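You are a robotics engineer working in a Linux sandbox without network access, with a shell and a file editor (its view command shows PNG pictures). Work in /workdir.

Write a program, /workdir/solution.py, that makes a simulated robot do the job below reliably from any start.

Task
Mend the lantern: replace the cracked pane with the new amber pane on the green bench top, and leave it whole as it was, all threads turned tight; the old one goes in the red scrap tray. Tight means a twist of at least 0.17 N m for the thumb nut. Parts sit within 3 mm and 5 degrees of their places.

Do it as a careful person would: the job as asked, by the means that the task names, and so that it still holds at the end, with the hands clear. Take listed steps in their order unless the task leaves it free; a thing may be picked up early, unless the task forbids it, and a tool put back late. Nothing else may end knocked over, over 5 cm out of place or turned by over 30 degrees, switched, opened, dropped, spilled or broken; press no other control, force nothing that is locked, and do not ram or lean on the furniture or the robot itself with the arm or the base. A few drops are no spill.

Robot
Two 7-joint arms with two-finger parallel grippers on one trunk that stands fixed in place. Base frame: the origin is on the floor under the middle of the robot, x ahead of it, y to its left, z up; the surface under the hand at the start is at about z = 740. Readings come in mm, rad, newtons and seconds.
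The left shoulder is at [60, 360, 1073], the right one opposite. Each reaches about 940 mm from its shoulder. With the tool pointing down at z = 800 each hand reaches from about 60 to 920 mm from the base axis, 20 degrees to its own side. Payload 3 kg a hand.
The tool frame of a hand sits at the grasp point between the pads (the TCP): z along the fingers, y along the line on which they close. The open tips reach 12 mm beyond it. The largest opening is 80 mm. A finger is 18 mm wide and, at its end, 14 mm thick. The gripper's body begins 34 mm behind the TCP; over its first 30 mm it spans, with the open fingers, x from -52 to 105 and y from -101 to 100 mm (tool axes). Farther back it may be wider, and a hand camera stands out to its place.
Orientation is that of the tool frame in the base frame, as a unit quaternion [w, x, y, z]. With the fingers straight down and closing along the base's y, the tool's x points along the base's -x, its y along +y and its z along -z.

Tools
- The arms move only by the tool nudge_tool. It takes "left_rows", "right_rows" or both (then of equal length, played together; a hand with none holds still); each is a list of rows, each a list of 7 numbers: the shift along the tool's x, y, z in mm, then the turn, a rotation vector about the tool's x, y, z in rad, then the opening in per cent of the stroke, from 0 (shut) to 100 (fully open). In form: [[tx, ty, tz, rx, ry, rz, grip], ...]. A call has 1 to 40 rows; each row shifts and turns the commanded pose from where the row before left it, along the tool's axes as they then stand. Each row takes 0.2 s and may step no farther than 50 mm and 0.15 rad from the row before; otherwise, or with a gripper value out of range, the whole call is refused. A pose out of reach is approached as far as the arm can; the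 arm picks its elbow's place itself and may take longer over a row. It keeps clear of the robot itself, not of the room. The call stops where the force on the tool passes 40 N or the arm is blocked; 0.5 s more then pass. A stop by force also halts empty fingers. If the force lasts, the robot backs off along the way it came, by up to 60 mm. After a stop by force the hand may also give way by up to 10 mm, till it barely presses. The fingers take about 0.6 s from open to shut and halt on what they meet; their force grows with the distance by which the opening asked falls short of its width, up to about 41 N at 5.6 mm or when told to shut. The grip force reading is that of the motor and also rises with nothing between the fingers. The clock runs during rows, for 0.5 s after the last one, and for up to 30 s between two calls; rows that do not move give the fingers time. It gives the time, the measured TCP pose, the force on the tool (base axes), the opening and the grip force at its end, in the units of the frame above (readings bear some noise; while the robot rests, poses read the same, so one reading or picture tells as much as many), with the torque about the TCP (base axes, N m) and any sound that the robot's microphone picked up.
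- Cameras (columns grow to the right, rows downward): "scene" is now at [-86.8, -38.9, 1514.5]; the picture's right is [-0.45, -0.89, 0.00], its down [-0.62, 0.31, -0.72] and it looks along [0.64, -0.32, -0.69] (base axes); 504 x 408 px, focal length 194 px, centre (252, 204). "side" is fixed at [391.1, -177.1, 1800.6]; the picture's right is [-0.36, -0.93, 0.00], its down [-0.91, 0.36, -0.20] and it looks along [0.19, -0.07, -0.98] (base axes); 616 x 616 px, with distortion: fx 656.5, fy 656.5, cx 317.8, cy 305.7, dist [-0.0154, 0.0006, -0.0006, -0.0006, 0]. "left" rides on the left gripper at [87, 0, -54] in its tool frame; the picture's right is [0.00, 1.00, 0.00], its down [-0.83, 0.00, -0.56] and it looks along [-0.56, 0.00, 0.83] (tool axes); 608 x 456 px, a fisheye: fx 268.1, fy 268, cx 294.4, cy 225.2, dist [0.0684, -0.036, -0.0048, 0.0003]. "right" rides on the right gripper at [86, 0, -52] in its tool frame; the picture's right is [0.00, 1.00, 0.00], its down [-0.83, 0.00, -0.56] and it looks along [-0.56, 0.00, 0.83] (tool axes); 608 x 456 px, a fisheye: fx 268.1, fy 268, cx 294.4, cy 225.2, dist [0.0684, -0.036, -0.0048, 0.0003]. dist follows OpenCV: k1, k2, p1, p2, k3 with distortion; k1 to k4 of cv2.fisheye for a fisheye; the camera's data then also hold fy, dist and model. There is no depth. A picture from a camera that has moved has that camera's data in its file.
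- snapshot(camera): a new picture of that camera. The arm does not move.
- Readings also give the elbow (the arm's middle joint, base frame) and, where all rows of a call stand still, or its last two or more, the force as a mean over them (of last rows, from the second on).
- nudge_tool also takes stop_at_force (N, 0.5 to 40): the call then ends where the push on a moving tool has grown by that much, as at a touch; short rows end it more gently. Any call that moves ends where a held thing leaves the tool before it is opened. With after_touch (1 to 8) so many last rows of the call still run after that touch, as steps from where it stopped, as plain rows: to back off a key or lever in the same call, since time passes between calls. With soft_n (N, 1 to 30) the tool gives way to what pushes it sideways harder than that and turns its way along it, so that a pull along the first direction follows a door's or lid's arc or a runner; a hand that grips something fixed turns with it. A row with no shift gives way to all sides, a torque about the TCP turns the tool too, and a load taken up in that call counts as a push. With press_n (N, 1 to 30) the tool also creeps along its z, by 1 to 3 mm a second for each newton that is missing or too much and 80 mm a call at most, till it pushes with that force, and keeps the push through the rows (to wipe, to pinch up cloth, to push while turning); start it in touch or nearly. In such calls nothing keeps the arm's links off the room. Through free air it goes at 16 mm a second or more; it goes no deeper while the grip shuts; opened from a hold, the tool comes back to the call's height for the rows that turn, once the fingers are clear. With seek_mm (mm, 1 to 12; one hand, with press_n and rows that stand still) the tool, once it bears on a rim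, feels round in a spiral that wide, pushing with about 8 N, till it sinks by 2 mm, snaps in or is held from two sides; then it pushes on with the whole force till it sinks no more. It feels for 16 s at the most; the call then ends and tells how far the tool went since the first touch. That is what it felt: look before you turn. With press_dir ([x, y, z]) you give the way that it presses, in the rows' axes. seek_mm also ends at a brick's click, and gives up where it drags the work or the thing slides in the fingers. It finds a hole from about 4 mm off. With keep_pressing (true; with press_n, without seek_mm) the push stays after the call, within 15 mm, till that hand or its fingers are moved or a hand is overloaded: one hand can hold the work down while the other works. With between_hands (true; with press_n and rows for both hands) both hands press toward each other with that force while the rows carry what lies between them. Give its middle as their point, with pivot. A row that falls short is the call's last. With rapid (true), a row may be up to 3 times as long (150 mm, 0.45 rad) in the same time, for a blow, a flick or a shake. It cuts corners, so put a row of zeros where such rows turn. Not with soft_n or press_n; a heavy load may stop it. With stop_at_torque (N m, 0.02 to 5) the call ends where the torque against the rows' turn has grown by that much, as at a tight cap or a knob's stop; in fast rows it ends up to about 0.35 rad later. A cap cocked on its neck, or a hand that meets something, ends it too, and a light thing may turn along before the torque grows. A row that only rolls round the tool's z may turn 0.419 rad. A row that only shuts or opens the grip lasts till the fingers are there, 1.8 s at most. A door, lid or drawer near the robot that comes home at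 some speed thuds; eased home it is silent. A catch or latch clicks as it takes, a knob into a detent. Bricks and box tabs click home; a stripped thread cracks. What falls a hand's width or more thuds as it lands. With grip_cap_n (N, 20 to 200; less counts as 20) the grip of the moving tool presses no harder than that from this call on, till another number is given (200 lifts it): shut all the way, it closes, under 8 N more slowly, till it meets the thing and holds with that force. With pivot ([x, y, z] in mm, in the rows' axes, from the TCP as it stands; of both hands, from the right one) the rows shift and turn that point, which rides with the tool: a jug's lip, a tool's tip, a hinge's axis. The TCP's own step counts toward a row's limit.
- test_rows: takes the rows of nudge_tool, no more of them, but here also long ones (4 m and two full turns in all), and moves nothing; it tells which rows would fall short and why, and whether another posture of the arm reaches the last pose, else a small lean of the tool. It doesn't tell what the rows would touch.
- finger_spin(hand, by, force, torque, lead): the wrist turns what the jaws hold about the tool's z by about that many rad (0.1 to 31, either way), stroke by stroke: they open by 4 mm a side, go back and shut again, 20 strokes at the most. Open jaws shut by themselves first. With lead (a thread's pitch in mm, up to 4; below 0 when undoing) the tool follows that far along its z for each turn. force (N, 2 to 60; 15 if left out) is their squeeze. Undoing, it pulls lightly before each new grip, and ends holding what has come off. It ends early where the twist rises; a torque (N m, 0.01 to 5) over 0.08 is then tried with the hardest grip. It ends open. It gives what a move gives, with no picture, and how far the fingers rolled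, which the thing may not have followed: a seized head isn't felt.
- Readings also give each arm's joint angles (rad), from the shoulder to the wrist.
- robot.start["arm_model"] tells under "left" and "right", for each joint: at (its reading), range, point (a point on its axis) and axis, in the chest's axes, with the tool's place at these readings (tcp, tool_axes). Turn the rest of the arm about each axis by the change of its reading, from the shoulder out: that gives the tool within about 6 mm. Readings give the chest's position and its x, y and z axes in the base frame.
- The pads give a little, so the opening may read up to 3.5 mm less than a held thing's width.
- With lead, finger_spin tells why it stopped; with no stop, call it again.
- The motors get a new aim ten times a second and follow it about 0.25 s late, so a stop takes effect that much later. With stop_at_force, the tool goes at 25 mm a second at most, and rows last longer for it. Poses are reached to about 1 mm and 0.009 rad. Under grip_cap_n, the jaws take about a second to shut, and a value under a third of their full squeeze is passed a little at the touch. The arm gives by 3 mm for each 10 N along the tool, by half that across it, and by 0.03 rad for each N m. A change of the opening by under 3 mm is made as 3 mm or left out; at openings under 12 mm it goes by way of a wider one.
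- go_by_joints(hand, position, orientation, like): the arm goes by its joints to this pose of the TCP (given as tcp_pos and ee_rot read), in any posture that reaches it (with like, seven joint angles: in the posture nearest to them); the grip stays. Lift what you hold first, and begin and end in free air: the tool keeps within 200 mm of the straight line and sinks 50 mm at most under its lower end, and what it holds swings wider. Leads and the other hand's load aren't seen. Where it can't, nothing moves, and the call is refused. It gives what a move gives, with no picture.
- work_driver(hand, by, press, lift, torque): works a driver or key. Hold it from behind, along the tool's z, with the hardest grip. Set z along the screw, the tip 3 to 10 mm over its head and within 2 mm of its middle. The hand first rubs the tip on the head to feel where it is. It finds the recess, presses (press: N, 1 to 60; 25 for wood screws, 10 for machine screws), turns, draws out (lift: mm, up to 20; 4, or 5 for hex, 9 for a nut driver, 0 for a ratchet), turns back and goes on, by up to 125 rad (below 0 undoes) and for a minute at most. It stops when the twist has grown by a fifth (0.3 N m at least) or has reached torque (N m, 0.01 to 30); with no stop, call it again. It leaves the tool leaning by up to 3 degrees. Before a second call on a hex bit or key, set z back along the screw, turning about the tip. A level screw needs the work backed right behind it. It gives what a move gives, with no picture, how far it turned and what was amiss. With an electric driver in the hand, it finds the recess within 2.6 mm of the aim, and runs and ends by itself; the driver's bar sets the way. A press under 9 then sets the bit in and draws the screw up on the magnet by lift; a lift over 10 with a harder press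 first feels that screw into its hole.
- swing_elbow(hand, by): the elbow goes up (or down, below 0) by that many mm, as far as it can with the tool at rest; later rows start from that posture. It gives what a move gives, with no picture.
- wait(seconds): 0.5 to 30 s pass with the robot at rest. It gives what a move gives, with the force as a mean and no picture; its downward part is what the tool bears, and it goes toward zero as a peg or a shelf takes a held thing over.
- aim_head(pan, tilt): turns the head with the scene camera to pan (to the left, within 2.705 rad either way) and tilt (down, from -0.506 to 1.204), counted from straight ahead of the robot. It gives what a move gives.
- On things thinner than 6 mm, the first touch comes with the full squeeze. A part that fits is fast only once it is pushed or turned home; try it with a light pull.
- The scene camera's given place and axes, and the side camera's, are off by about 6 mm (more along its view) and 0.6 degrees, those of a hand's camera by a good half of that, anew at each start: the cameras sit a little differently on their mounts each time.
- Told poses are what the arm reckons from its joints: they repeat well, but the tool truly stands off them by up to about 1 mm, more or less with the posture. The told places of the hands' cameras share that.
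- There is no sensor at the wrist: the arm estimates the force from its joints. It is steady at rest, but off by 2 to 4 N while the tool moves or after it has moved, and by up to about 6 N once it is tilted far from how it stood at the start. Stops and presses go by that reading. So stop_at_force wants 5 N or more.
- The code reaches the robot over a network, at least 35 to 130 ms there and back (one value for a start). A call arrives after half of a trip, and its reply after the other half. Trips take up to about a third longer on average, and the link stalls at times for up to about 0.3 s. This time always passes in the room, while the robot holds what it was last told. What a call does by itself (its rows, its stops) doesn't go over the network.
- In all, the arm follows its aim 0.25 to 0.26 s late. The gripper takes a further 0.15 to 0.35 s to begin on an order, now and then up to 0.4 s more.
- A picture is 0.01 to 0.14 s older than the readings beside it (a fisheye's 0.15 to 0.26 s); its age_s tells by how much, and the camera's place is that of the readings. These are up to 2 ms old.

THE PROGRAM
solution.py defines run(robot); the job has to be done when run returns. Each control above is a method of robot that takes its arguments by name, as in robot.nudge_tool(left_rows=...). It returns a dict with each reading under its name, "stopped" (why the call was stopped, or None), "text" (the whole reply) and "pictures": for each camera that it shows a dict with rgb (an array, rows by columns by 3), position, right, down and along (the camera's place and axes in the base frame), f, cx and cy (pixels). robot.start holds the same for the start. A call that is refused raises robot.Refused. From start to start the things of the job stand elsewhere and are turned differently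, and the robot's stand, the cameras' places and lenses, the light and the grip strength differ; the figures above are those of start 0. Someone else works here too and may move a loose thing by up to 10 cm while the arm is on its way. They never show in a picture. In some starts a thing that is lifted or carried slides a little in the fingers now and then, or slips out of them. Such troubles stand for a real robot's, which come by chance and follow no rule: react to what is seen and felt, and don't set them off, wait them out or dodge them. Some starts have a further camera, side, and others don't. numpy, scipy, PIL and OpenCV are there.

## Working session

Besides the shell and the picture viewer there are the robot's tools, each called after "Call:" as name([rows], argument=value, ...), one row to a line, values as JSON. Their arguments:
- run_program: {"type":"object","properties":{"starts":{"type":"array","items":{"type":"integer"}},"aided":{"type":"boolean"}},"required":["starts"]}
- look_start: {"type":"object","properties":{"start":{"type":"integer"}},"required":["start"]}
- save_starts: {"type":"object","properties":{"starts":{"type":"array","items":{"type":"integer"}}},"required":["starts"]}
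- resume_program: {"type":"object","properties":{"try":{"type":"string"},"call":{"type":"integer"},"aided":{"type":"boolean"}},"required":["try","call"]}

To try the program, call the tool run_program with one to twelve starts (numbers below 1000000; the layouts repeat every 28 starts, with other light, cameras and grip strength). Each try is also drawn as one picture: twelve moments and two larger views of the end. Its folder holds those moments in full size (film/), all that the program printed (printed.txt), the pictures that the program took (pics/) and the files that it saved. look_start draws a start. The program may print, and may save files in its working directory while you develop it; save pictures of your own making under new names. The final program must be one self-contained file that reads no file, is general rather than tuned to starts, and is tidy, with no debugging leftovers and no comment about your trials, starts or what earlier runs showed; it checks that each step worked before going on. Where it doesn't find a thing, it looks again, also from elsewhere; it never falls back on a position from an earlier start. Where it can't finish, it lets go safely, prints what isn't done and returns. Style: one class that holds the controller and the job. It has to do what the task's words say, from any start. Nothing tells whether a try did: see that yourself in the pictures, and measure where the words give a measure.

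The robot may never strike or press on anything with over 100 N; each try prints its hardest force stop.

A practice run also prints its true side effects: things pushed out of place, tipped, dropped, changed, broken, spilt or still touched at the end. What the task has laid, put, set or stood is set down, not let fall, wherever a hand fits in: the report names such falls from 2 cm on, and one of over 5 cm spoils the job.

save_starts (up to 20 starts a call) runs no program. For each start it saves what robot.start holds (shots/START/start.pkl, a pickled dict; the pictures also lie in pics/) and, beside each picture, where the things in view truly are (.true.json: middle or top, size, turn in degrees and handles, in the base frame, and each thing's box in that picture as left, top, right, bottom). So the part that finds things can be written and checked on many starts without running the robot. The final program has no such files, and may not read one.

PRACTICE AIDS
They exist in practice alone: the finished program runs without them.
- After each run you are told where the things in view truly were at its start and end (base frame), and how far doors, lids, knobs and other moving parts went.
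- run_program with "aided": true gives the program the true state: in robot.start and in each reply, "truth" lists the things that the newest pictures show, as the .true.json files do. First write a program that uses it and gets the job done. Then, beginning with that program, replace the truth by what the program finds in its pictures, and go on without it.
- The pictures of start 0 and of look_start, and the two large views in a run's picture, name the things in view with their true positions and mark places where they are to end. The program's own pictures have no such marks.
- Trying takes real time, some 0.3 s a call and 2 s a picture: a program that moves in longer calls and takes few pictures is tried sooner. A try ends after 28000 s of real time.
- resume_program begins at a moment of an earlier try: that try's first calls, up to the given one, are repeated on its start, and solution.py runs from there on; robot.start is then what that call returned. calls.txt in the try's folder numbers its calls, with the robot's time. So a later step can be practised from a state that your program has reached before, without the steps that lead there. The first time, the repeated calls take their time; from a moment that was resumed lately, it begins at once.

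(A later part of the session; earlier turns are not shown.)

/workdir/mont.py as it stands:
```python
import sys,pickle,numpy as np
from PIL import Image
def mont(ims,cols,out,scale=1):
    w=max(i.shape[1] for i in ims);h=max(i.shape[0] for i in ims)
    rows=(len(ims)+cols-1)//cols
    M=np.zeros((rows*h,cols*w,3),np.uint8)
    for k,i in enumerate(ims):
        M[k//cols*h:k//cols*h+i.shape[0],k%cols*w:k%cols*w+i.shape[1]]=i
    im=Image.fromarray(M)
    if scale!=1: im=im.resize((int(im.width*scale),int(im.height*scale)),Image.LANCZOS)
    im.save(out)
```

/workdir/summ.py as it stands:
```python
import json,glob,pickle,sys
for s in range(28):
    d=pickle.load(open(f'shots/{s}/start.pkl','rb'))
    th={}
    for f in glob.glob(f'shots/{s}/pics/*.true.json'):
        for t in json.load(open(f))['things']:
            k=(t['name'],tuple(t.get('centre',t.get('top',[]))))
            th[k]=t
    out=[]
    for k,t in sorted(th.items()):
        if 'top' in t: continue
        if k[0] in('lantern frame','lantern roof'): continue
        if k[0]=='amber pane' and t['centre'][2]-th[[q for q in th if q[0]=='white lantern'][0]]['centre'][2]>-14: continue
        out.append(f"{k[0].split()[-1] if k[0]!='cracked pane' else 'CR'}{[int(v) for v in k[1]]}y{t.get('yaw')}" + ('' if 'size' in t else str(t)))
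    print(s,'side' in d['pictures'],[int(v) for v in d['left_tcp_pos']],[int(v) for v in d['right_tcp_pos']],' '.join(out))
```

View /workdir/my/a.png

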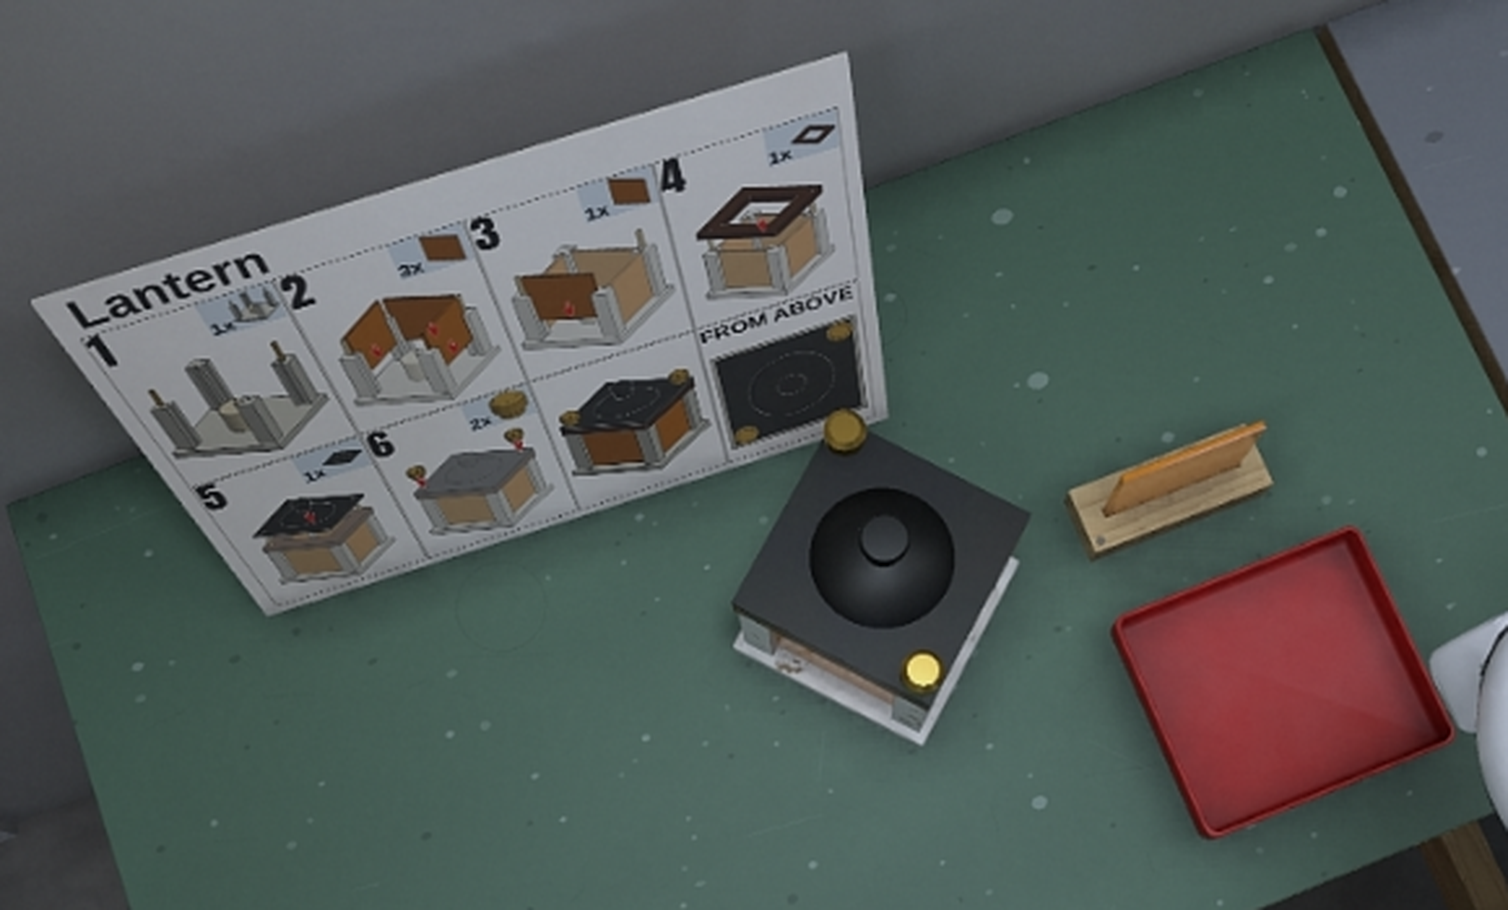

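View /workdir/my/b.png

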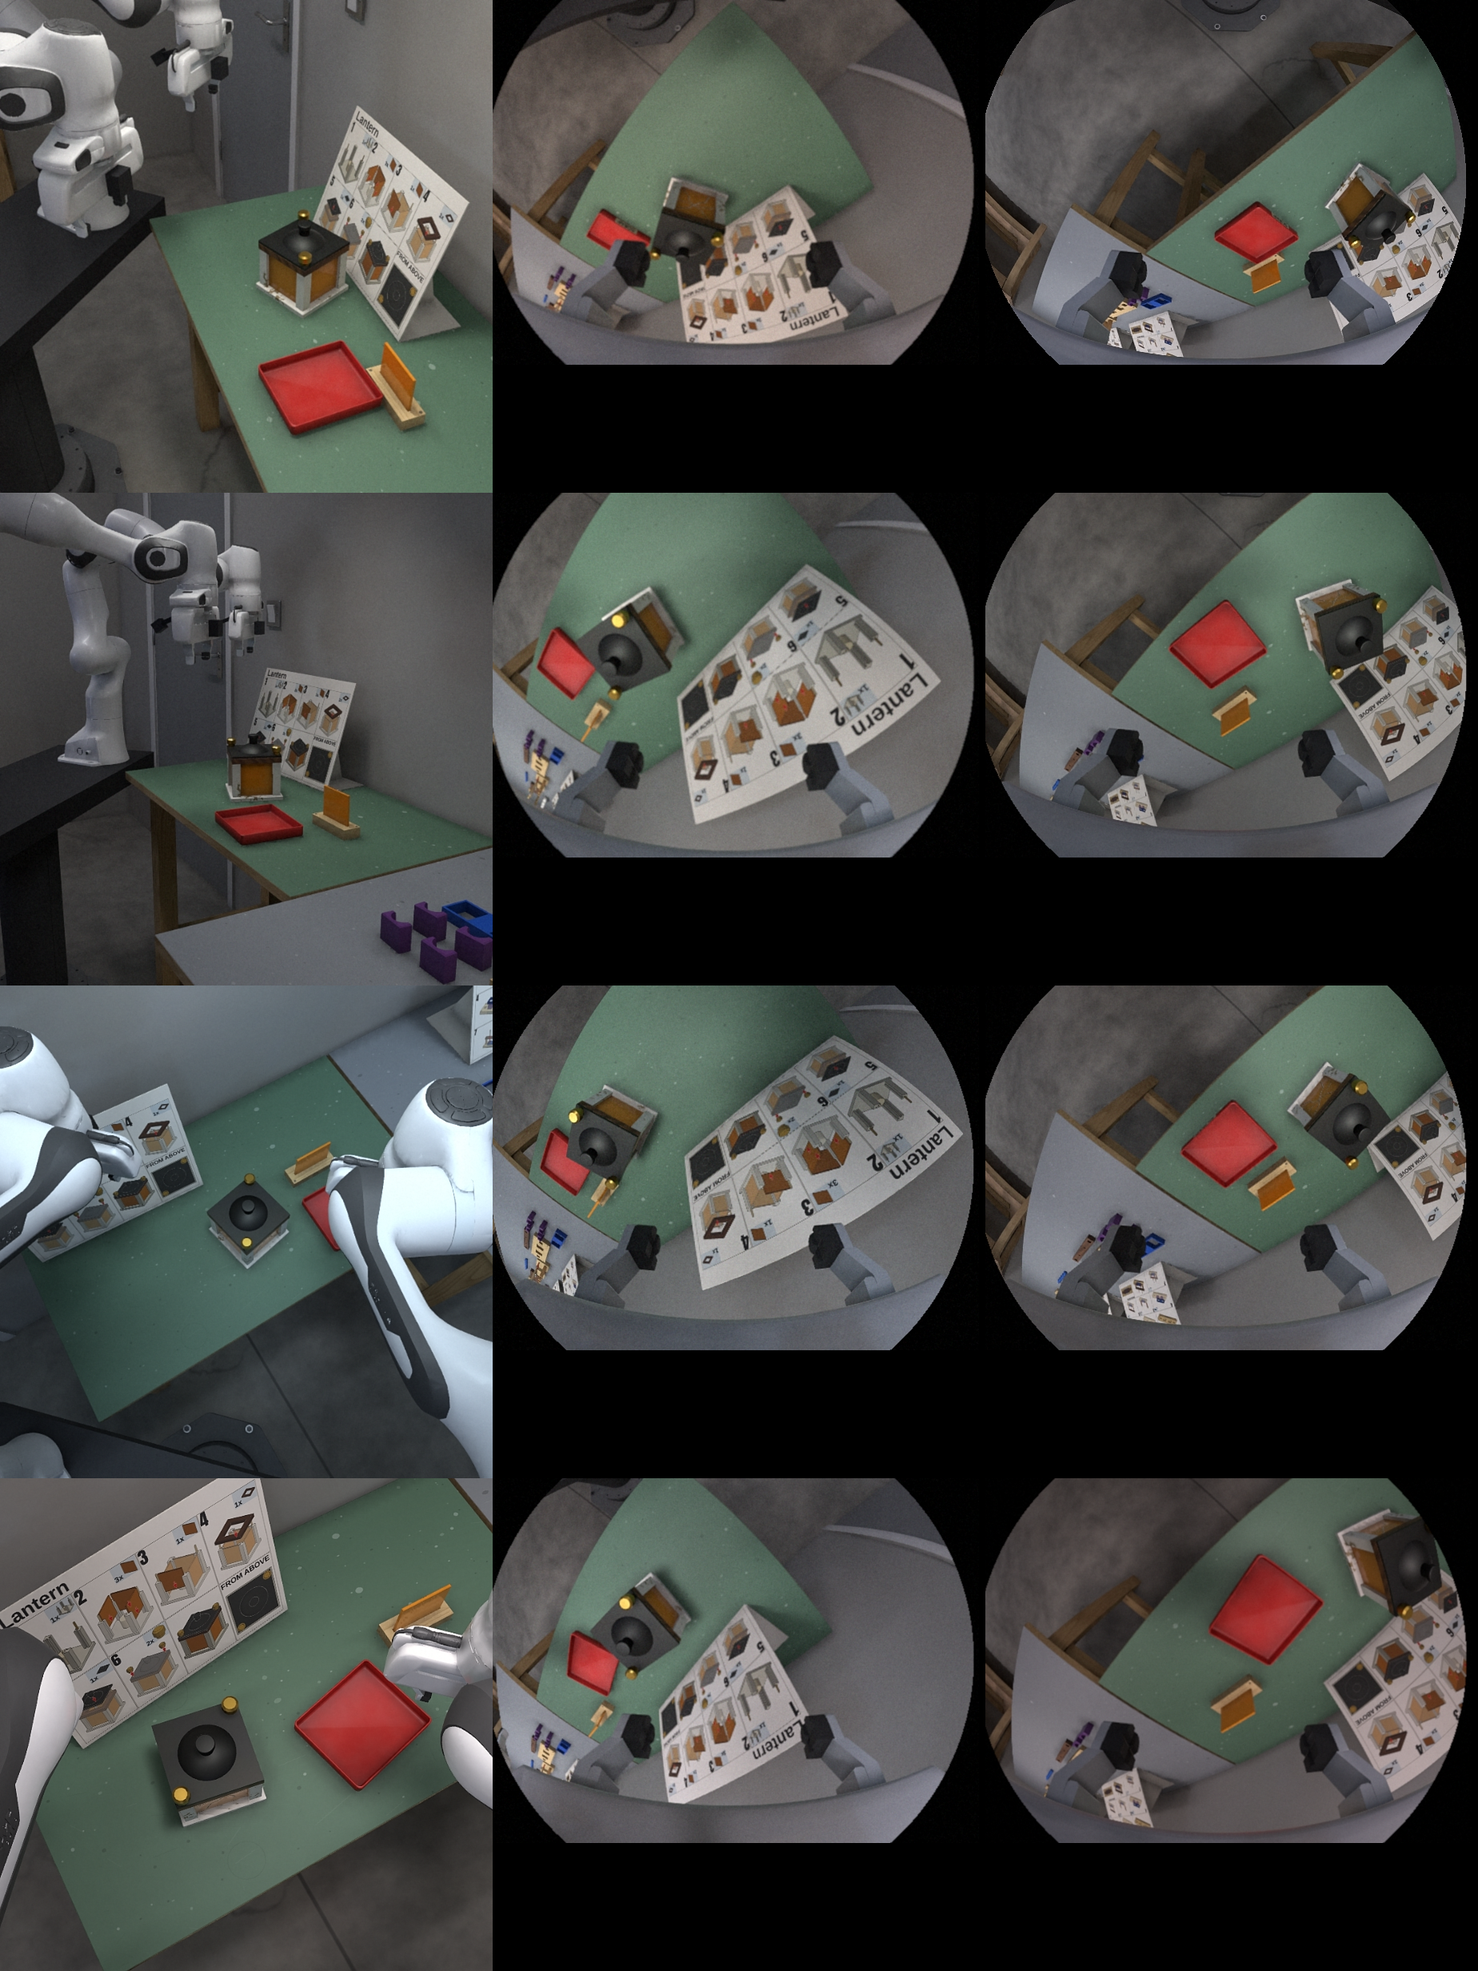

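```bash
cd /workdir; cat > solution.py <<'E'
import numpy as np, os, json, pickle
from scipy.spatial.transform import Rotation as Rot
def quat(q): return Rot.from_quat([q[1],q[2],q[3],q[0]]).as_matrix()
def down(yaw,pitch=0):
    R=np.array([[-1.,0,0],[0,1,0],[0,0,-1]])
    return Rot.from_euler('z',yaw).as_matrix()@R@Rot.from_euler('y',pitch).as_matrix()
class X:
    def __init__(s,r): s.r=r; s.o=r.start
    def pose(s,h): return np.array(s.o[h+'_tcp_pos']),quat(s.o[h+'_ee_rot'])
    def go(s,h,p,R,g=100,step=40,**k):
        p0,R0=s.pose(h); p=np.array(p,float)
        rv=Rot.from_matrix(R0.T@R).as_rotvec()
        n=max(1,int(np.ceil(max(np.linalg.norm(p-p0)/step,np.linalg.norm(rv)/.14))))
        rows=[];Rc=R0
        for i in range(n):
            rows.append(list(Rc.T@(p-p0)/n)+list(rv/n)+[g]); Rc=Rc@Rot.from_rotvec(rv/n).as_matrix()
        s.o=s.r.nudge_tool(**{h+'_rows':[[float(v) for v in r] for r in rows]},**k)
        p1,R1=s.pose(h)
        print('go',h,p.round(1),'err',(p1-p).round(2),Rot.from_matrix(R.T@R1).as_rotvec().round(4),s.o['stopped'],list(s.o.get('pictures',{})),s.o['time_s'])
def run(robot):
    print(os.getcwd(),os.listdir('.'),os.path.exists('/workdir/summ.py'))
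    print([a for a in dir(robot) if not a.startswith('_')])
    x=X(robot)
    T=robot.start['truth']
    print(json.dumps(T)[:3000])
    c=np.array([621,-303.,0])
    x.go('left',[333,200,1127],down(0))
    print(x.o['text'])
    x.go('right',c+[0,0,1000],down(0))
    o=robot.snapshot(camera='right'); print(o['text'], o.keys())
    x.go('right',c+[0,0,930],down(0));robot.snapshot(camera='right')
    x.go('right',c+[-60,0,930],down(0));robot.snapshot(camera='right')
    a=np.radians(40)
    d=np.array([np.cos(a),np.sin(a),0])
    x.go('right',c-d*110+[0,0,930],down(a));robot.snapshot(camera='right')
    x.go('right',c-d*130+[0,0,830],down(a));robot.snapshot(camera='right')
    x.go('right',c-d*130+[0,0,950],down(a))
    a=np.radians(-50)
    d=np.array([np.cos(a),np.sin(a),0])
    x.go('right',c-d*110+[0,0,950],down(a));robot.snapshot(camera='right')
    x.go('right',c-d*130+[0,0,830],down(a));robot.snapshot(camera='right')
    x.go('right',c-d*130+[0,0,950],down(a))
    x.go('right',[620,-505,950],down(0))
    x.go('right',[600,-505,870],down(0));robot.snapshot(camera='right')
    print(x.o['text'])
E
```

```text
(no output)
```

Call:
run_program(starts=[0], aided=true)

```text
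start 0: the program ran to its end; ended at 23 s after 20 calls; force stops 0; side effects: none; picture: runs/003_start0/film.png
truly, at the start (base frame, mm): white lantern middle [621.0, -303.0, 807.0], turned -50.0 degrees; amber pane middle [588.0, -264.0, 795.0], turned 40.0 degrees; amber pane middle [620.0, -505.0, 791.0], turned -90.0 degrees; lantern frame middle [621.0, -303.0, 847.0], turned -50.0 degrees; lantern roof middle [621.0, -303.0, 878.0], turned -50.0 degrees; thumb nut middle [548.0, -297.0, 871.0], turned -50.0 degrees; thumb nut middle [695.0, -309.0, 871.0], turned -50.0 degrees; cracked pane middle [582.0, -337.0, 795.0], turned -50.0 degrees; red scrap tray top [480.0, -520.0, 744.0], turned -90.0 degrees; red scrap tray middle [480.0, -520.0, 752.0], turned -90.0 degrees
truly, at the end (base frame, mm): white lantern middle [621.0, -303.0, 807.0], turned -50.0 degrees; amber pane middle [588.0, -264.0, 795.0], turned 40.0 degrees; amber pane middle [655.0, -343.0, 795.0], turned 40.0 degrees; amber pane middle [620.0, -505.0, 791.0], turned -90.0 degrees; lantern frame middle [621.0, -303.0, 847.0], turned -50.0 degrees; lantern roof middle [621.0, -303.0, 878.0], turned -50.0 degrees; thumb nut middle [548.0, -297.0, 871.0], turned -50.0 degrees; thumb nut middle [695.0, -309.0, 871.0], turned -50.0 degrees; cracked pane middle [582.0, -337.0, 795.0], turned -50.0 degrees; red scrap tray top [480.0, -520.0, 744.0], turned -90.0 degrees; red scrap tray middle [480.0, -520.0, 752.0], turned -90.0 degrees; leaflet middle [815.0, -152.0, 885.0], turned -93.0 degrees
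e: 0.0
left_joint angles: [0.703, -0.792, -0.14, 2.621, -0.101, 1.309, 0.628]
left_elbow: [-61.0, 477.1, 1353.2]
right_tcp_pos: [417.9, -549.9, 1104.1]
right_ee_rot: [0.0, -0.001, 1.0, 0.0]
right_contact_force: [-0.3, 2.6, 0.7]
right_moment: [-0.24, -0.05, -0.18]
right_gripper_width: 80.1
right_grasp_force: 0.1
right_joint angles: [-0.471, -0.463, -0.014, 2.454, -0.007, 1.152, -0.482]
right_elbow: [0.0, -330.0, 1393.0]
left joints allow a turn about the tool's z of: [5.236, -2.618]
chest position: [0.1, 0.1, 1072.8]
chest axes: [[1.0, 0.0, 0.0], [0.0, 1.0, 0.0002], [0.0, -0.0002, 1.0]]
head pan, tilt: [-0.466, 0.766]
go right [ 621. -303. 1000.] err [-0.9 -1.6  0. ] [0. 0. 0.] None [] 4.9
taken dict_keys(['stopped', 'text', 'taken', 'truth', 'pictures'])
go right [ 621. -303.  930.] err [0.7 0.8 0.5] [ 0.     0.    -0.002] None [] 6.6
go right [ 561. -303.  930.] err [ 0.7  1.1 -0.3] [ 0.     0.    -0.002] None [] 8.4
go right [ 536.7 -373.7  930. ] err [-0.94 -0.69  0.3 ] [-0.0019 -0.0007 -0.0023] None [] 10.1
go right [ 521.4 -386.6  830. ] err [ 0.09  0.66 -0.2 ] [0.     0.     0.0047] None [] 11.3
go right [ 521.4 -386.6  950. ] err [-0.51  0.36  0.5 ] [ 0.0007 -0.0019  0.0047] None [] 12.7
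go right [ 550.3 -218.7  950. ] err [ 0.31 -0.26 -0.7 ] [ 0.0028 -0.0035  0.0054] None [] 15.7
go right [ 537.4 -203.4  830. ] err [-1.04 -0.09  1.4 ] [-0.001   0.0027 -0.008 ] None [] 17.8
go right [ 537.4 -203.4  950. ] err [-0.24  0.21 -0.3 ] [ 0.0018 -0.0008  0.001 ] None [] 19.2
go right [ 620. -505.  950.] err [ 1.   0.6 -0.1] [-0.006  0.    -0.004] None [] 21.3
go right [ 600. -505.  870.] err [-0.4 -0.9 -0.2] [ 0.008 -0.004  0.002] None [] 22.5
time_s: 22.5
left_tcp_pos: [332.8, 199.8, 1126.5]
left_ee_rot: [0.0, 0.0, 1.0, 0.001]
left_contact_force: [0.8, -2.1, -0.7]
left_moment: [0.23, 0.06, 0.06]
left_gripper_width: 80.1
left_grasp_force: 0.0
left_joint angles: [0.702, -0.787, -0.136, 2.616, -0.101, 1.309, 0.63]
left_elbow: [-60.2, 475.9, 1353.8]
right_tcp_pos: [599.6, -505.9, 869.8]
right_ee_rot: [0.002, 0.001, 1.0, -0.004]
right_contact_force: [-1.4, -0.4, 0.6]
right_moment: [0.01, -0.05, 0.0]
right_gripper_width: 80.1
right_grasp_force: 0.0
right_joint angles: [-0.529, 0.351, 0.26, 2.192, -0.164, 0.613, -0.147]
right_elbow: [229.1, -434.0, 1342.0]
right joints allow a turn about the tool's z of: [2.967, -4.014]
chest position: [0.0, 0.5, 1072.8]
chest axes: [[1.0, 0.0, 0.0001], [0.0, 1.0, -0.0002], [-0.0001, 0.0002, 1.0]]
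head pan, tilt: [-0.466, 0.766]
```

```bash
cd /workdir; ls runs/003_start0 runs/003_start0/*/; head -c 4500 runs/003_start0/printed.txt; cat runs/003_start0/calls.txt | cut -c1-200
```

```text
runs/003_start0:
calls.txt
film
film.png
pics
printed.txt
solution.py

runs/003_start0/film/:
00_0s.png
01_0s.png
02_7s.png
03_7s.png
04_7s.png
05_13s.png
06_13s.png
07_18s.png
08_18s.png
09_18s.png
10_23s.png
11_23s.png

runs/003_start0/pics/:
000_left.json
000_left.png
000_right.json
000_right.png
000_scene.json
000_scene.png
000_side.json
000_side.png
003_right.json
003_right.png
006_right.json
006_right.png
008_right.json
008_right.png
010_right.json
010_right.png
012_right.json
012_right.png
016_right.json
016_right.png
019_right.json
019_right.png
023_right.json
023_right.png
/workdir/runs/003_start0 ['.link', 'solution.py', 'printed.txt', 'pics'] True
['Refused', 'start']
[{"name": "white lantern", "centre": [621.0, -303.0, 807.0], "size": [136.0, 136.0, 134.0], "yaw": -50.0, "tilt": 0, "foot_top_z": [740.0, 874.0]}, {"name": "amber pane", "centre": [588.0, -264.0, 795.0], "size": [93.0, 5.0, 87.0], "yaw": 40.0, "tilt": 0, "foot_top_z": [752.0, 839.0]}, {"name": "amber pane", "centre": [620.0, -505.0, 791.0], "size": [93.0, 5.0, 87.0], "yaw": -90.0, "tilt": 0, "foot_top_z": [748.0, 835.0]}, {"name": "lantern frame", "centre": [621.0, -303.0, 847.0], "size": [128.0, 128.0, 14.0], "yaw": -50.0, "tilt": 0, "foot_top_z": [840.0, 854.0]}, {"name": "lantern roof", "centre": [621.0, -303.0, 878.0], "size": [128.0, 128.0, 48.0], "yaw": -50.0, "tilt": 0, "foot_top_z": [854.0, 902.0]}, {"name": "thumb nut", "centre": [548.0, -297.0, 871.0], "size": [25.0, 25.0, 22.0], "yaw": -50.0, "tilt": 0, "foot_top_z": [860.0, 882.0]}, {"name": "thumb nut", "centre": [695.0, -309.0, 871.0], "size":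 [25.0, 25.0, 22.0], "yaw": -50.0, "tilt": 0, "foot_top_z": [860.0, 882.0]}, {"name": "cracked pane", "centre": [582.0, -337.0, 795.0], "size": [93.0, 5.0, 87.0], "yaw": -50.0, "tilt": 0, "foot_top_z": [752.0, 839.0]}, {"name": "red scrap tray", "top": [480.0, -520.0, 744.0], "size": [160.0, 140.0], "yaw": -90.0}, {"name": "red scrap tray", "centre": [480.0, -520.0, 752.0], "size": [170.0, 150.0, 25.0], "yaw": -90.0, "tilt": 0, "foot_top_z": [740.0, 765.0]}]
go left [ 333.  200. 1127.] err [-0.8  0.3 -0.7] [0.004 0.    0.002] None [] 1.8
time_s: 1.8
left_tcp_pos: [332.2, 200.3, 1126.3]
left_ee_rot: [0.0, 0.001, 1.0, -0.002]
left_contact_force: [1.8, -2.4, -1.1]
left_moment: [0.26, 0.16, 0.03]
left_gripper_width: 80.1
left_grasp_force: 0.0
left_joint angles: [0.703, -0.792, -0.14, 2.621, -0.101, 1.309, 0.628]
left_elbow: [-61.0, 477.1, 1353.2]
right_tcp_pos: [417.9, -549.9, 1104.1]
right_ee_rot: [0.0, -0.001, 1.0, 0.0]
right_contact_force: [-0.3, 2.6, 0.7]
right_moment: [-0.24, -0.05, -0.18]
right_gripper_width: 80.1
right_grasp_force: 0.1
right_joint angles: [-0.471, -0.463, -0.014, 2.454, -0.007, 1.152, -0.482]
right_elbow: [0.0, -330.0, 1393.0]
left joints allow a turn about the tool's z of: [5.236, -2.618]
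chest position: [0.1, 0.1, 1072.8]
chest axes: [[1.0, 0.0, 0.0], [0.0, 1.0, 0.0002], [0.0, -0.0002, 1.0]]
head pan, tilt: [-0.466, 0.766]
go right [ 621. -303. 1000.] err [-0.9 -1.6  0. ] [0. 0. 0.] None [] 4.9
taken dict_keys(['stopped', 'text', 'taken', 'truth', 'pictures'])
go right [ 621. -303.  930.] err [0.7 0.8 0.5] [ 0.     0.    -0.002] None [] 6.6
go right [ 561. -303.  930.] err [ 0.7  1.1 -0.3] [ 0.     0.    -0.002] None [] 8.4
go right [ 536.7 -373.7  930. ] err [-0.94 -0.69  0.3 ] [-0.0019 -0.0007 -0.0023] None [] 10.1
go right [ 521.4 -386.6  830. ] err [ 0.09  0.66 -0.2 ] [0.     0.     0.0047] None [] 11.3
go right [ 521.4 -386.6  950. ] err [-0.51  0.36  0.5 ] [ 0.0007 -0.0019  0.0047] None [] 12.7
go right [ 550.3 -218.7  950. ] err [ 0.31 -0.26 -0.7 ] [ 0.0028 -0.0035  0.0054] None [] 15.7
go right [ 537.4 -203.4  830. ] err [-1.04 -0.09  1.4 ] [-0.001   0.0027 -0.008 ] None [] 17.8
go right [ 537.4 -203.4  950. ] err [-0.24  0.21 -0.3 ] [ 0.0018 -0.0008  0.001 ] None [] 19.2
go right [ 620. -505.  950.] err [ 1.   0.6 -0.1] [-0.006  0.    -0.004] None [] 21.3
go right [ 600. -505.  870.] err [-0.4 -0.9 -0.2] [ 0.008 -0.004  0.002] None [] 22.5
time_s: 22.5
left_tcp_pos: [332.8, 199.8, 1126.5]
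left_ee_rot: [0.0, 0.0, 1.0, 0.001]
left_contact_force: [0.8, -2.1, -0.7]
left_moment: [0.23, 0.06, 0.06]
left_gripper_width: 80.1
left_grasp_force: 0.0
left_joint angles: [0.702, -0.787, -0.136, 2.616, -0.101, 1.309, 0.63]
left_elbow: [-60.2, 475.9, 1353.8]
right_tcp_pos: [599.6, -505.9, 869.8]
right_ee_rot: [0.002, 0.001, 1.0, -0.004]
right_contact_force: [-1.4, -0.4, 0.6]
right_moment: [0.01, -0.05, 0.0]
right_gripper_width: 80.1
right_grasp_force: 0.0
right_joint angles: [-0.529, 0.351, 0.26, 2.192, -0.164, 0.613, -0.147]
right_elbow: [229.1, -434.0, 1342.0]
right joints allow a turn about the tool's z of: [2.967, -4.014]
chest position: [0.0, 0.5, 1072.8]
chest axes: [[1.0, 0.0, 0.0001], [0.0, 1.0, -0.0002], [-0.0001, 0.0002, 1.0]]
head pan, tilt: [-0.466, 0.766]
1 1.8 s nudge_tool
2 4.9 s nudge_tool
3 4.9 s snapshot
4 6.6 s nudge_tool
5 6.7 s snapshot
6 8.4 s nudge_tool
7 8.4 s snapshot
8 10.1 s nudge_tool
9 10.1 s snapshot
10 11.3 s nudge_tool
11 11.3 s snapshot
12 12.7 s nudge_tool
13 15.7 s nudge_tool
14 15.7 s snapshot
15 17.8 s nudge_tool
16 17.9 s snapshot
17 19.2 s nudge_tool
18 21.3 s nudge_tool
19 22.5 s nudge_tool
20 22.5 s snapshot
```

View /workdir/runs/003_start0/film.png

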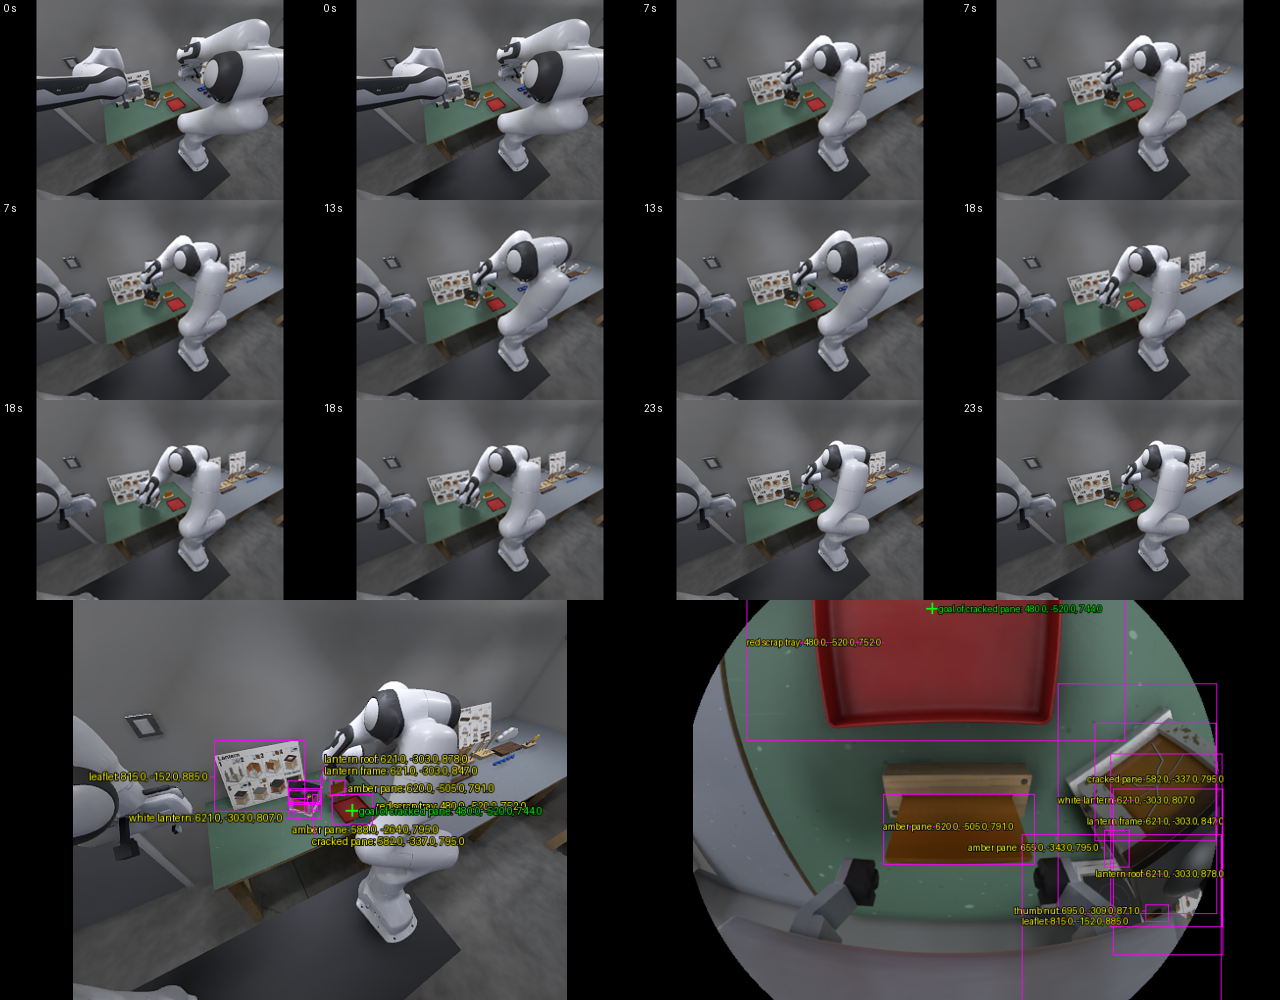

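```bash
cd /workdir; cat > show.py <<'E'
import sys,glob,numpy as np
from PIL import Image,ImageDraw
from mont import mont
# usage: show.py out cols scale files...
out,cols,scale=sys.argv[1],int(sys.argv[2]),float(sys.argv[3])
ims=[]
for f in sys.argv[4:]:
    im=Image.open(f).convert('RGB'); ImageDraw.Draw(im).text((2,2),'/'.join(f.split('/')[-3:]),fill=(255,255,0)); ims.append(np.array(im))
mont(ims,cols,out,scale)
E
P=runs/003_start0/pics; python3 show.py my/a.png 2 1.5 $P/003_right.png $P/006_right.png $P/008_right.png $P/010_right.png;  python3 show.py my/b.png 2 1.5 $P/012_right.png $P/016_right.png $P/019_right.png $P/023_right.png
```

```text
(no output)
```

View /workdir/my/a.png

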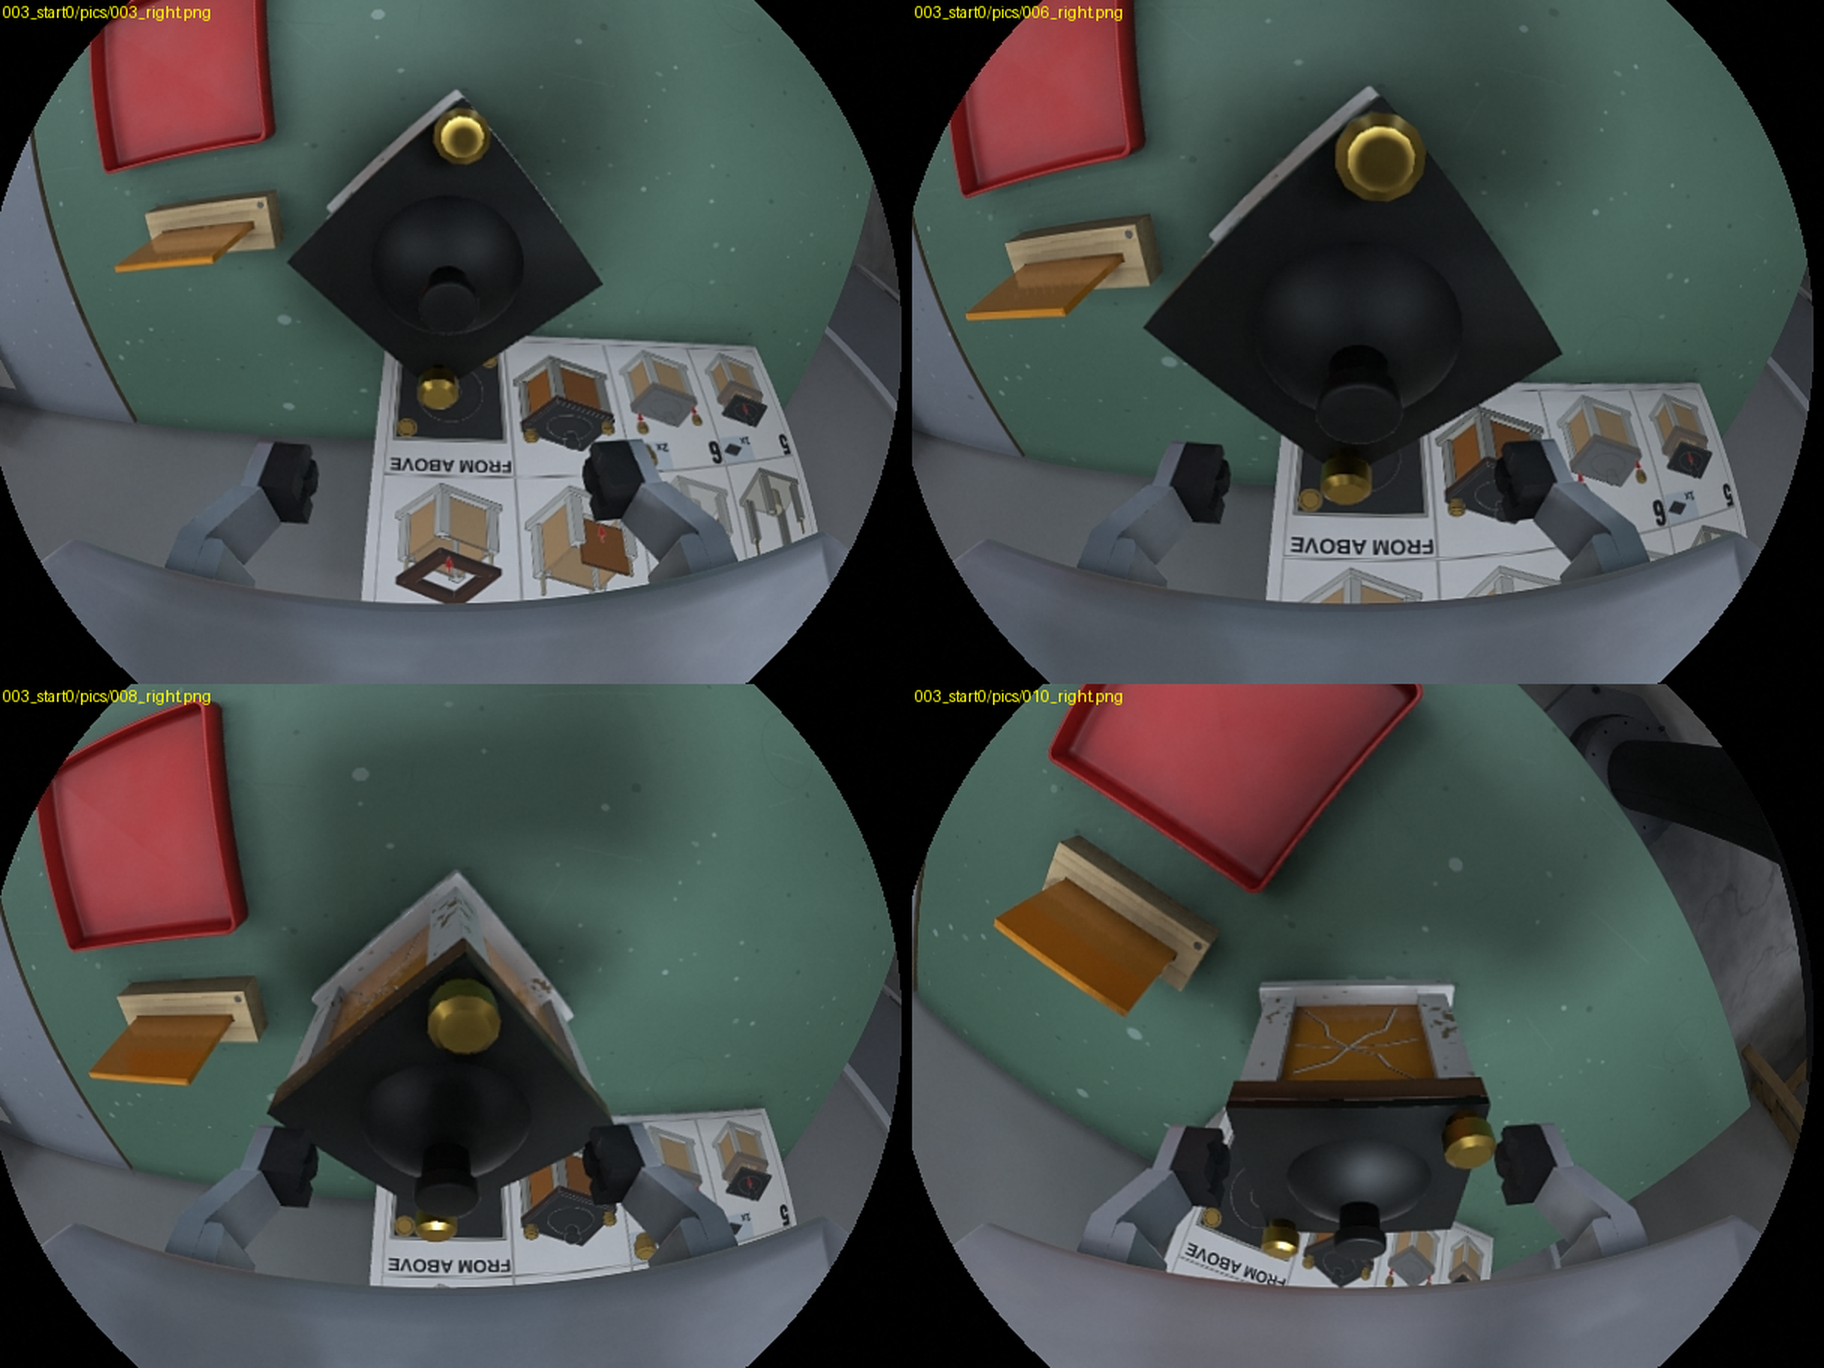

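View /workdir/my/b.png

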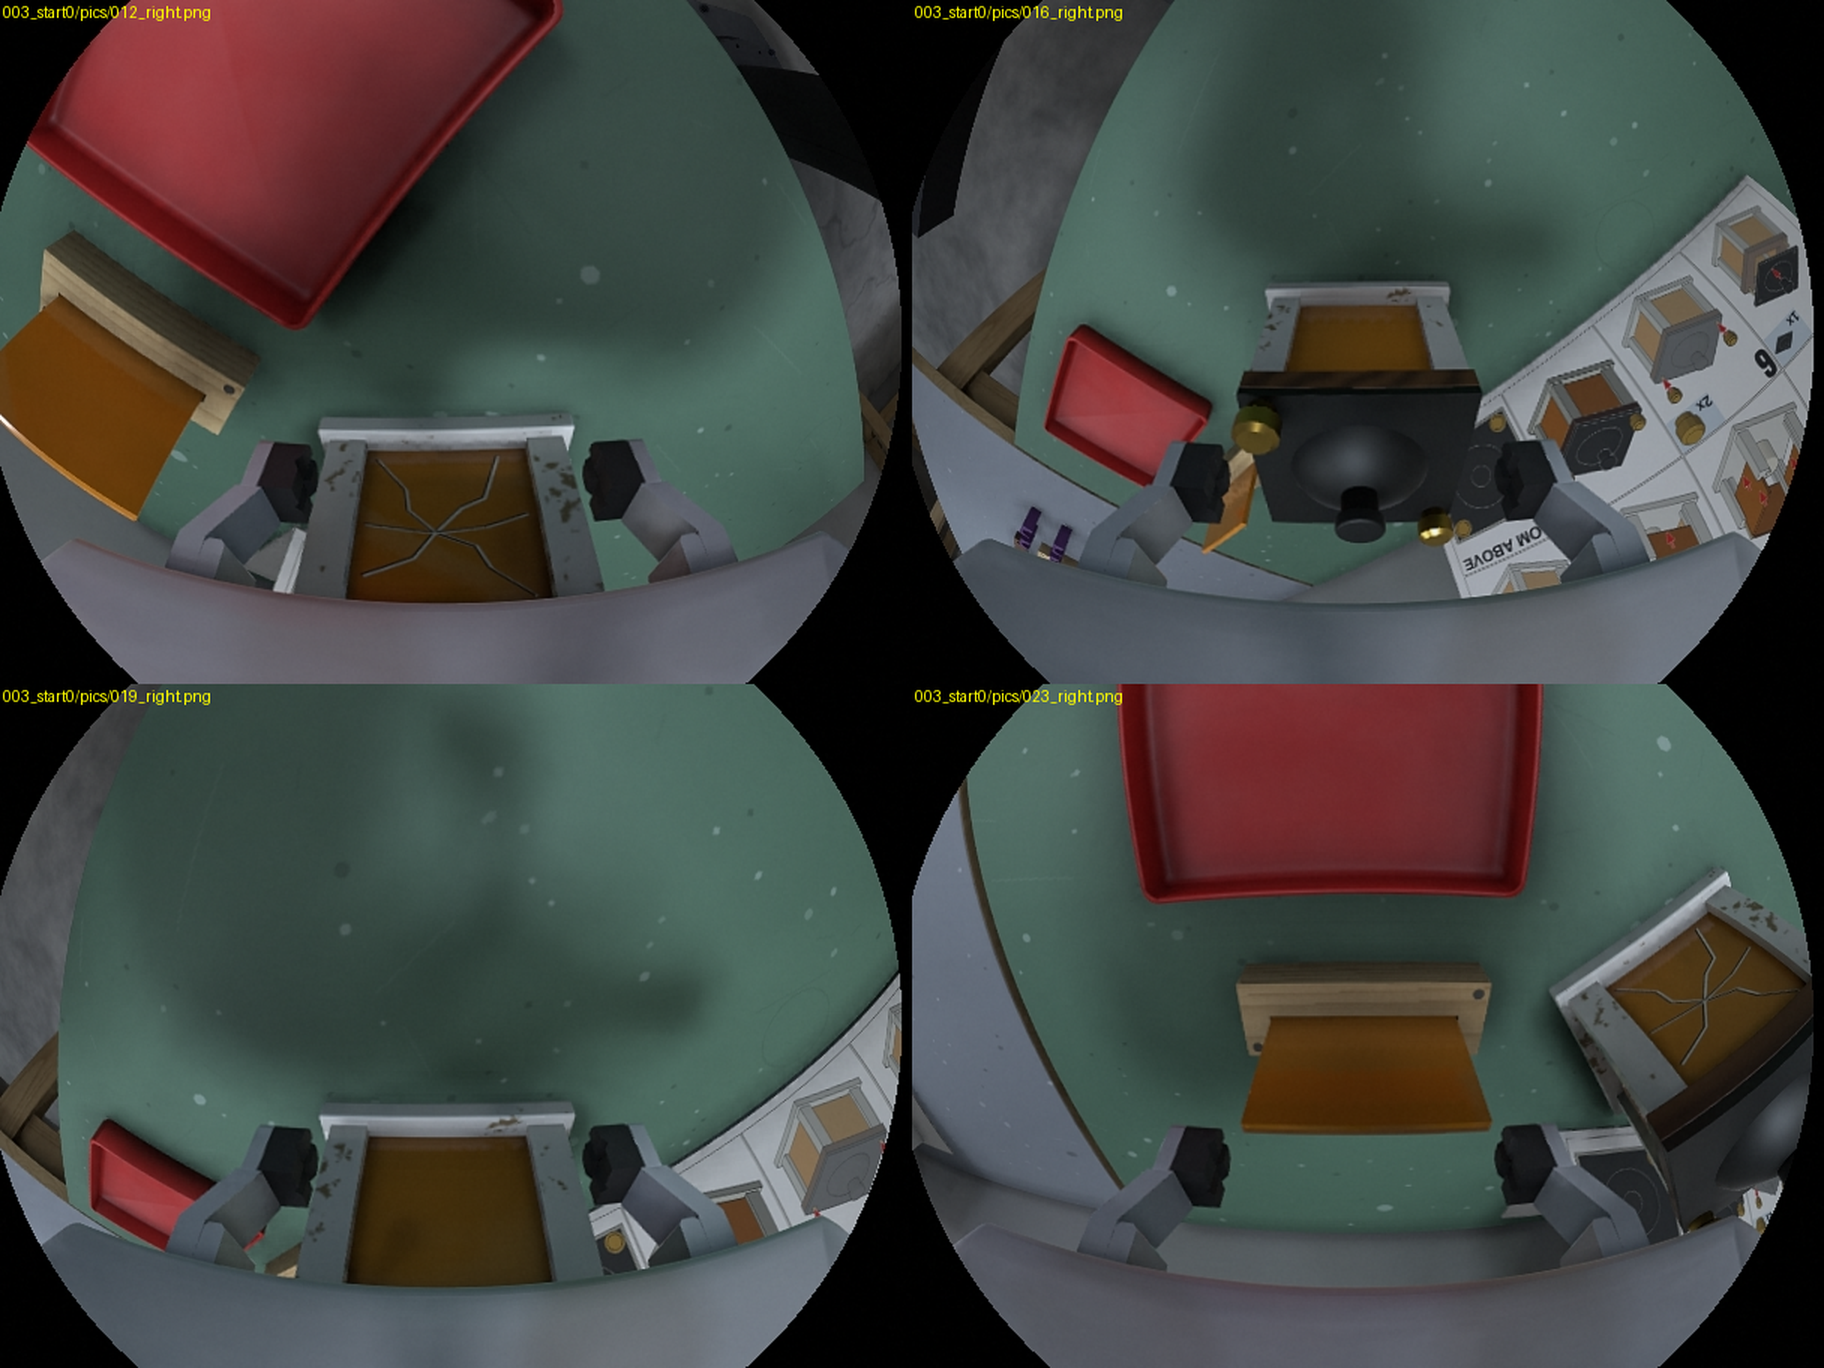

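```bash
cd /workdir; cat > xlib.py <<'E'
import numpy as np, os, json, pickle
from scipy.spatial.transform import Rotation as Rot
np.set_printoptions(suppress=True,precision=3,linewidth=200)
def quat(q): return Rot.from_quat([q[1],q[2],q[3],q[0]]).as_matrix()
def down(yaw,pitch=0):
    R=np.array([[-1.,0,0],[0,1,0],[0,0,-1]])
    return Rot.from_euler('z',yaw).as_matrix()@R@Rot.from_euler('y',pitch).as_matrix()
def rz(a): return Rot.from_euler('z',a).as_matrix()
class X:
    def __init__(s,r,h='right'):
        s.r=r; s.o=r.start; s.h=h; s.cmd={k:s.pose(k) for k in('left','right')}; s.g={k:min(100,s.o[k+'_gripper_width']/.8) for k in('left','right')}
    def pose(s,h=None):
        h=h or s.h
        return np.array(s.o[h+'_tcp_pos']),quat(s.o[h+'_ee_rot'])
    def sync(s,h=None):
        h=h or s.h; s.cmd[h]=s.pose(h)
    def rep(s,tag,h=None):
        h=h or s.h;o=s.o
        p1,R1=s.pose(h);p,R=s.cmd[h]
        print(f"[{o['time_s']}] {tag} p",p1.round(1),'err',(p1-p).round(1),Rot.from_matrix(R1@R.T).as_rotvec().round(3),'F',o[h+'_contact_force'],'M',o[h+'_moment'],'w',o[h+'_gripper_width'],'gf',o[h+'_grasp_force'],'|',o['stopped'])
        known=('left','right','time_s','chest','head')
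        for l in o['text'].split('\n'):
            if not l.startswith(known): print('     >>',l)
    def go(s,p=None,R=None,g=None,step=40,h=None,tag='go',hold=0,**k):
        h=h or s.h
        p0,R0=s.cmd[h]; p=p0 if p is None else np.array(p,float); R=R0 if R is None else R
        if g is not None: s.g[h]=g
        rv=Rot.from_matrix(R0.T@R).as_rotvec()
        n=max(1,int(np.ceil(max(np.linalg.norm(p-p0)/step,np.linalg.norm(rv)/.14))))
        rows=[];Rc=R0
        for i in range(n):
            rows.append(list(Rc.T@(p-p0)/n)+list(rv/n)+[s.g[h]]); Rc=Rc@Rot.from_rotvec(rv/n).as_matrix()
        rows+=[[0]*6+[s.g[h]]]*hold
        s.o=s.r.nudge_tool(**{h+'_rows':[[float(v) for v in r] for r in rows]},**k)
        s.cmd[h]=(p,R)
        s.rep(tag,h)
        if s.o['stopped']: s.sync(h)
        return s.o
    def by(s,d,**k): return s.go(s.cmd[k.get('h') or s.h][0]+np.array(d,float),**k)
    def spin(s,**k):
        s.o=s.r.finger_spin(hand=s.h,**k); s.rep('spin'+str(k)); s.sync(); s.g[s.h]=min(100,s.o[s.h+'_gripper_width']/.8)
    def snap(s,cam=None,show=()):
        o=s.r.snapshot(camera=cam or s.h)
        for t in o.get('truth',[]):
            if any(k in t['name'] for k in show): print('     T',t['name'],t.get('centre'),t.get('yaw'),t.get('tilt'),t.get('foot_top_z'))
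        return o
E
cat > solution.py <<'E'
import sys; sys.path.insert(0,'/workdir')
from xlib import *
def run(robot):
    x=X(robot)
    c=np.array([621,-303.,0])
    x.go([333,200,1127],down(0),h='left')
    n=np.array([547.6,-296.6,0])
    x.go(n+[0,0,960],down(0))
    x.go(n+[0,0,900],g=55); x.snap(show=['nut'])
    x.go(n+[0,0,876]); x.snap(show=['nut'])
    x.go(g=0); x.snap(show=['nut','white'])
    x.spin(by=-6.28,lead=-1.0,force=30)
    print(x.o['text'])
    x.snap(show=['nut','white'])
    for i in range(3):
        x.spin(by=-6.28,lead=-1.5,force=30)
        x.snap(show=['nut','white'])
E
```

```text
(no output)
```

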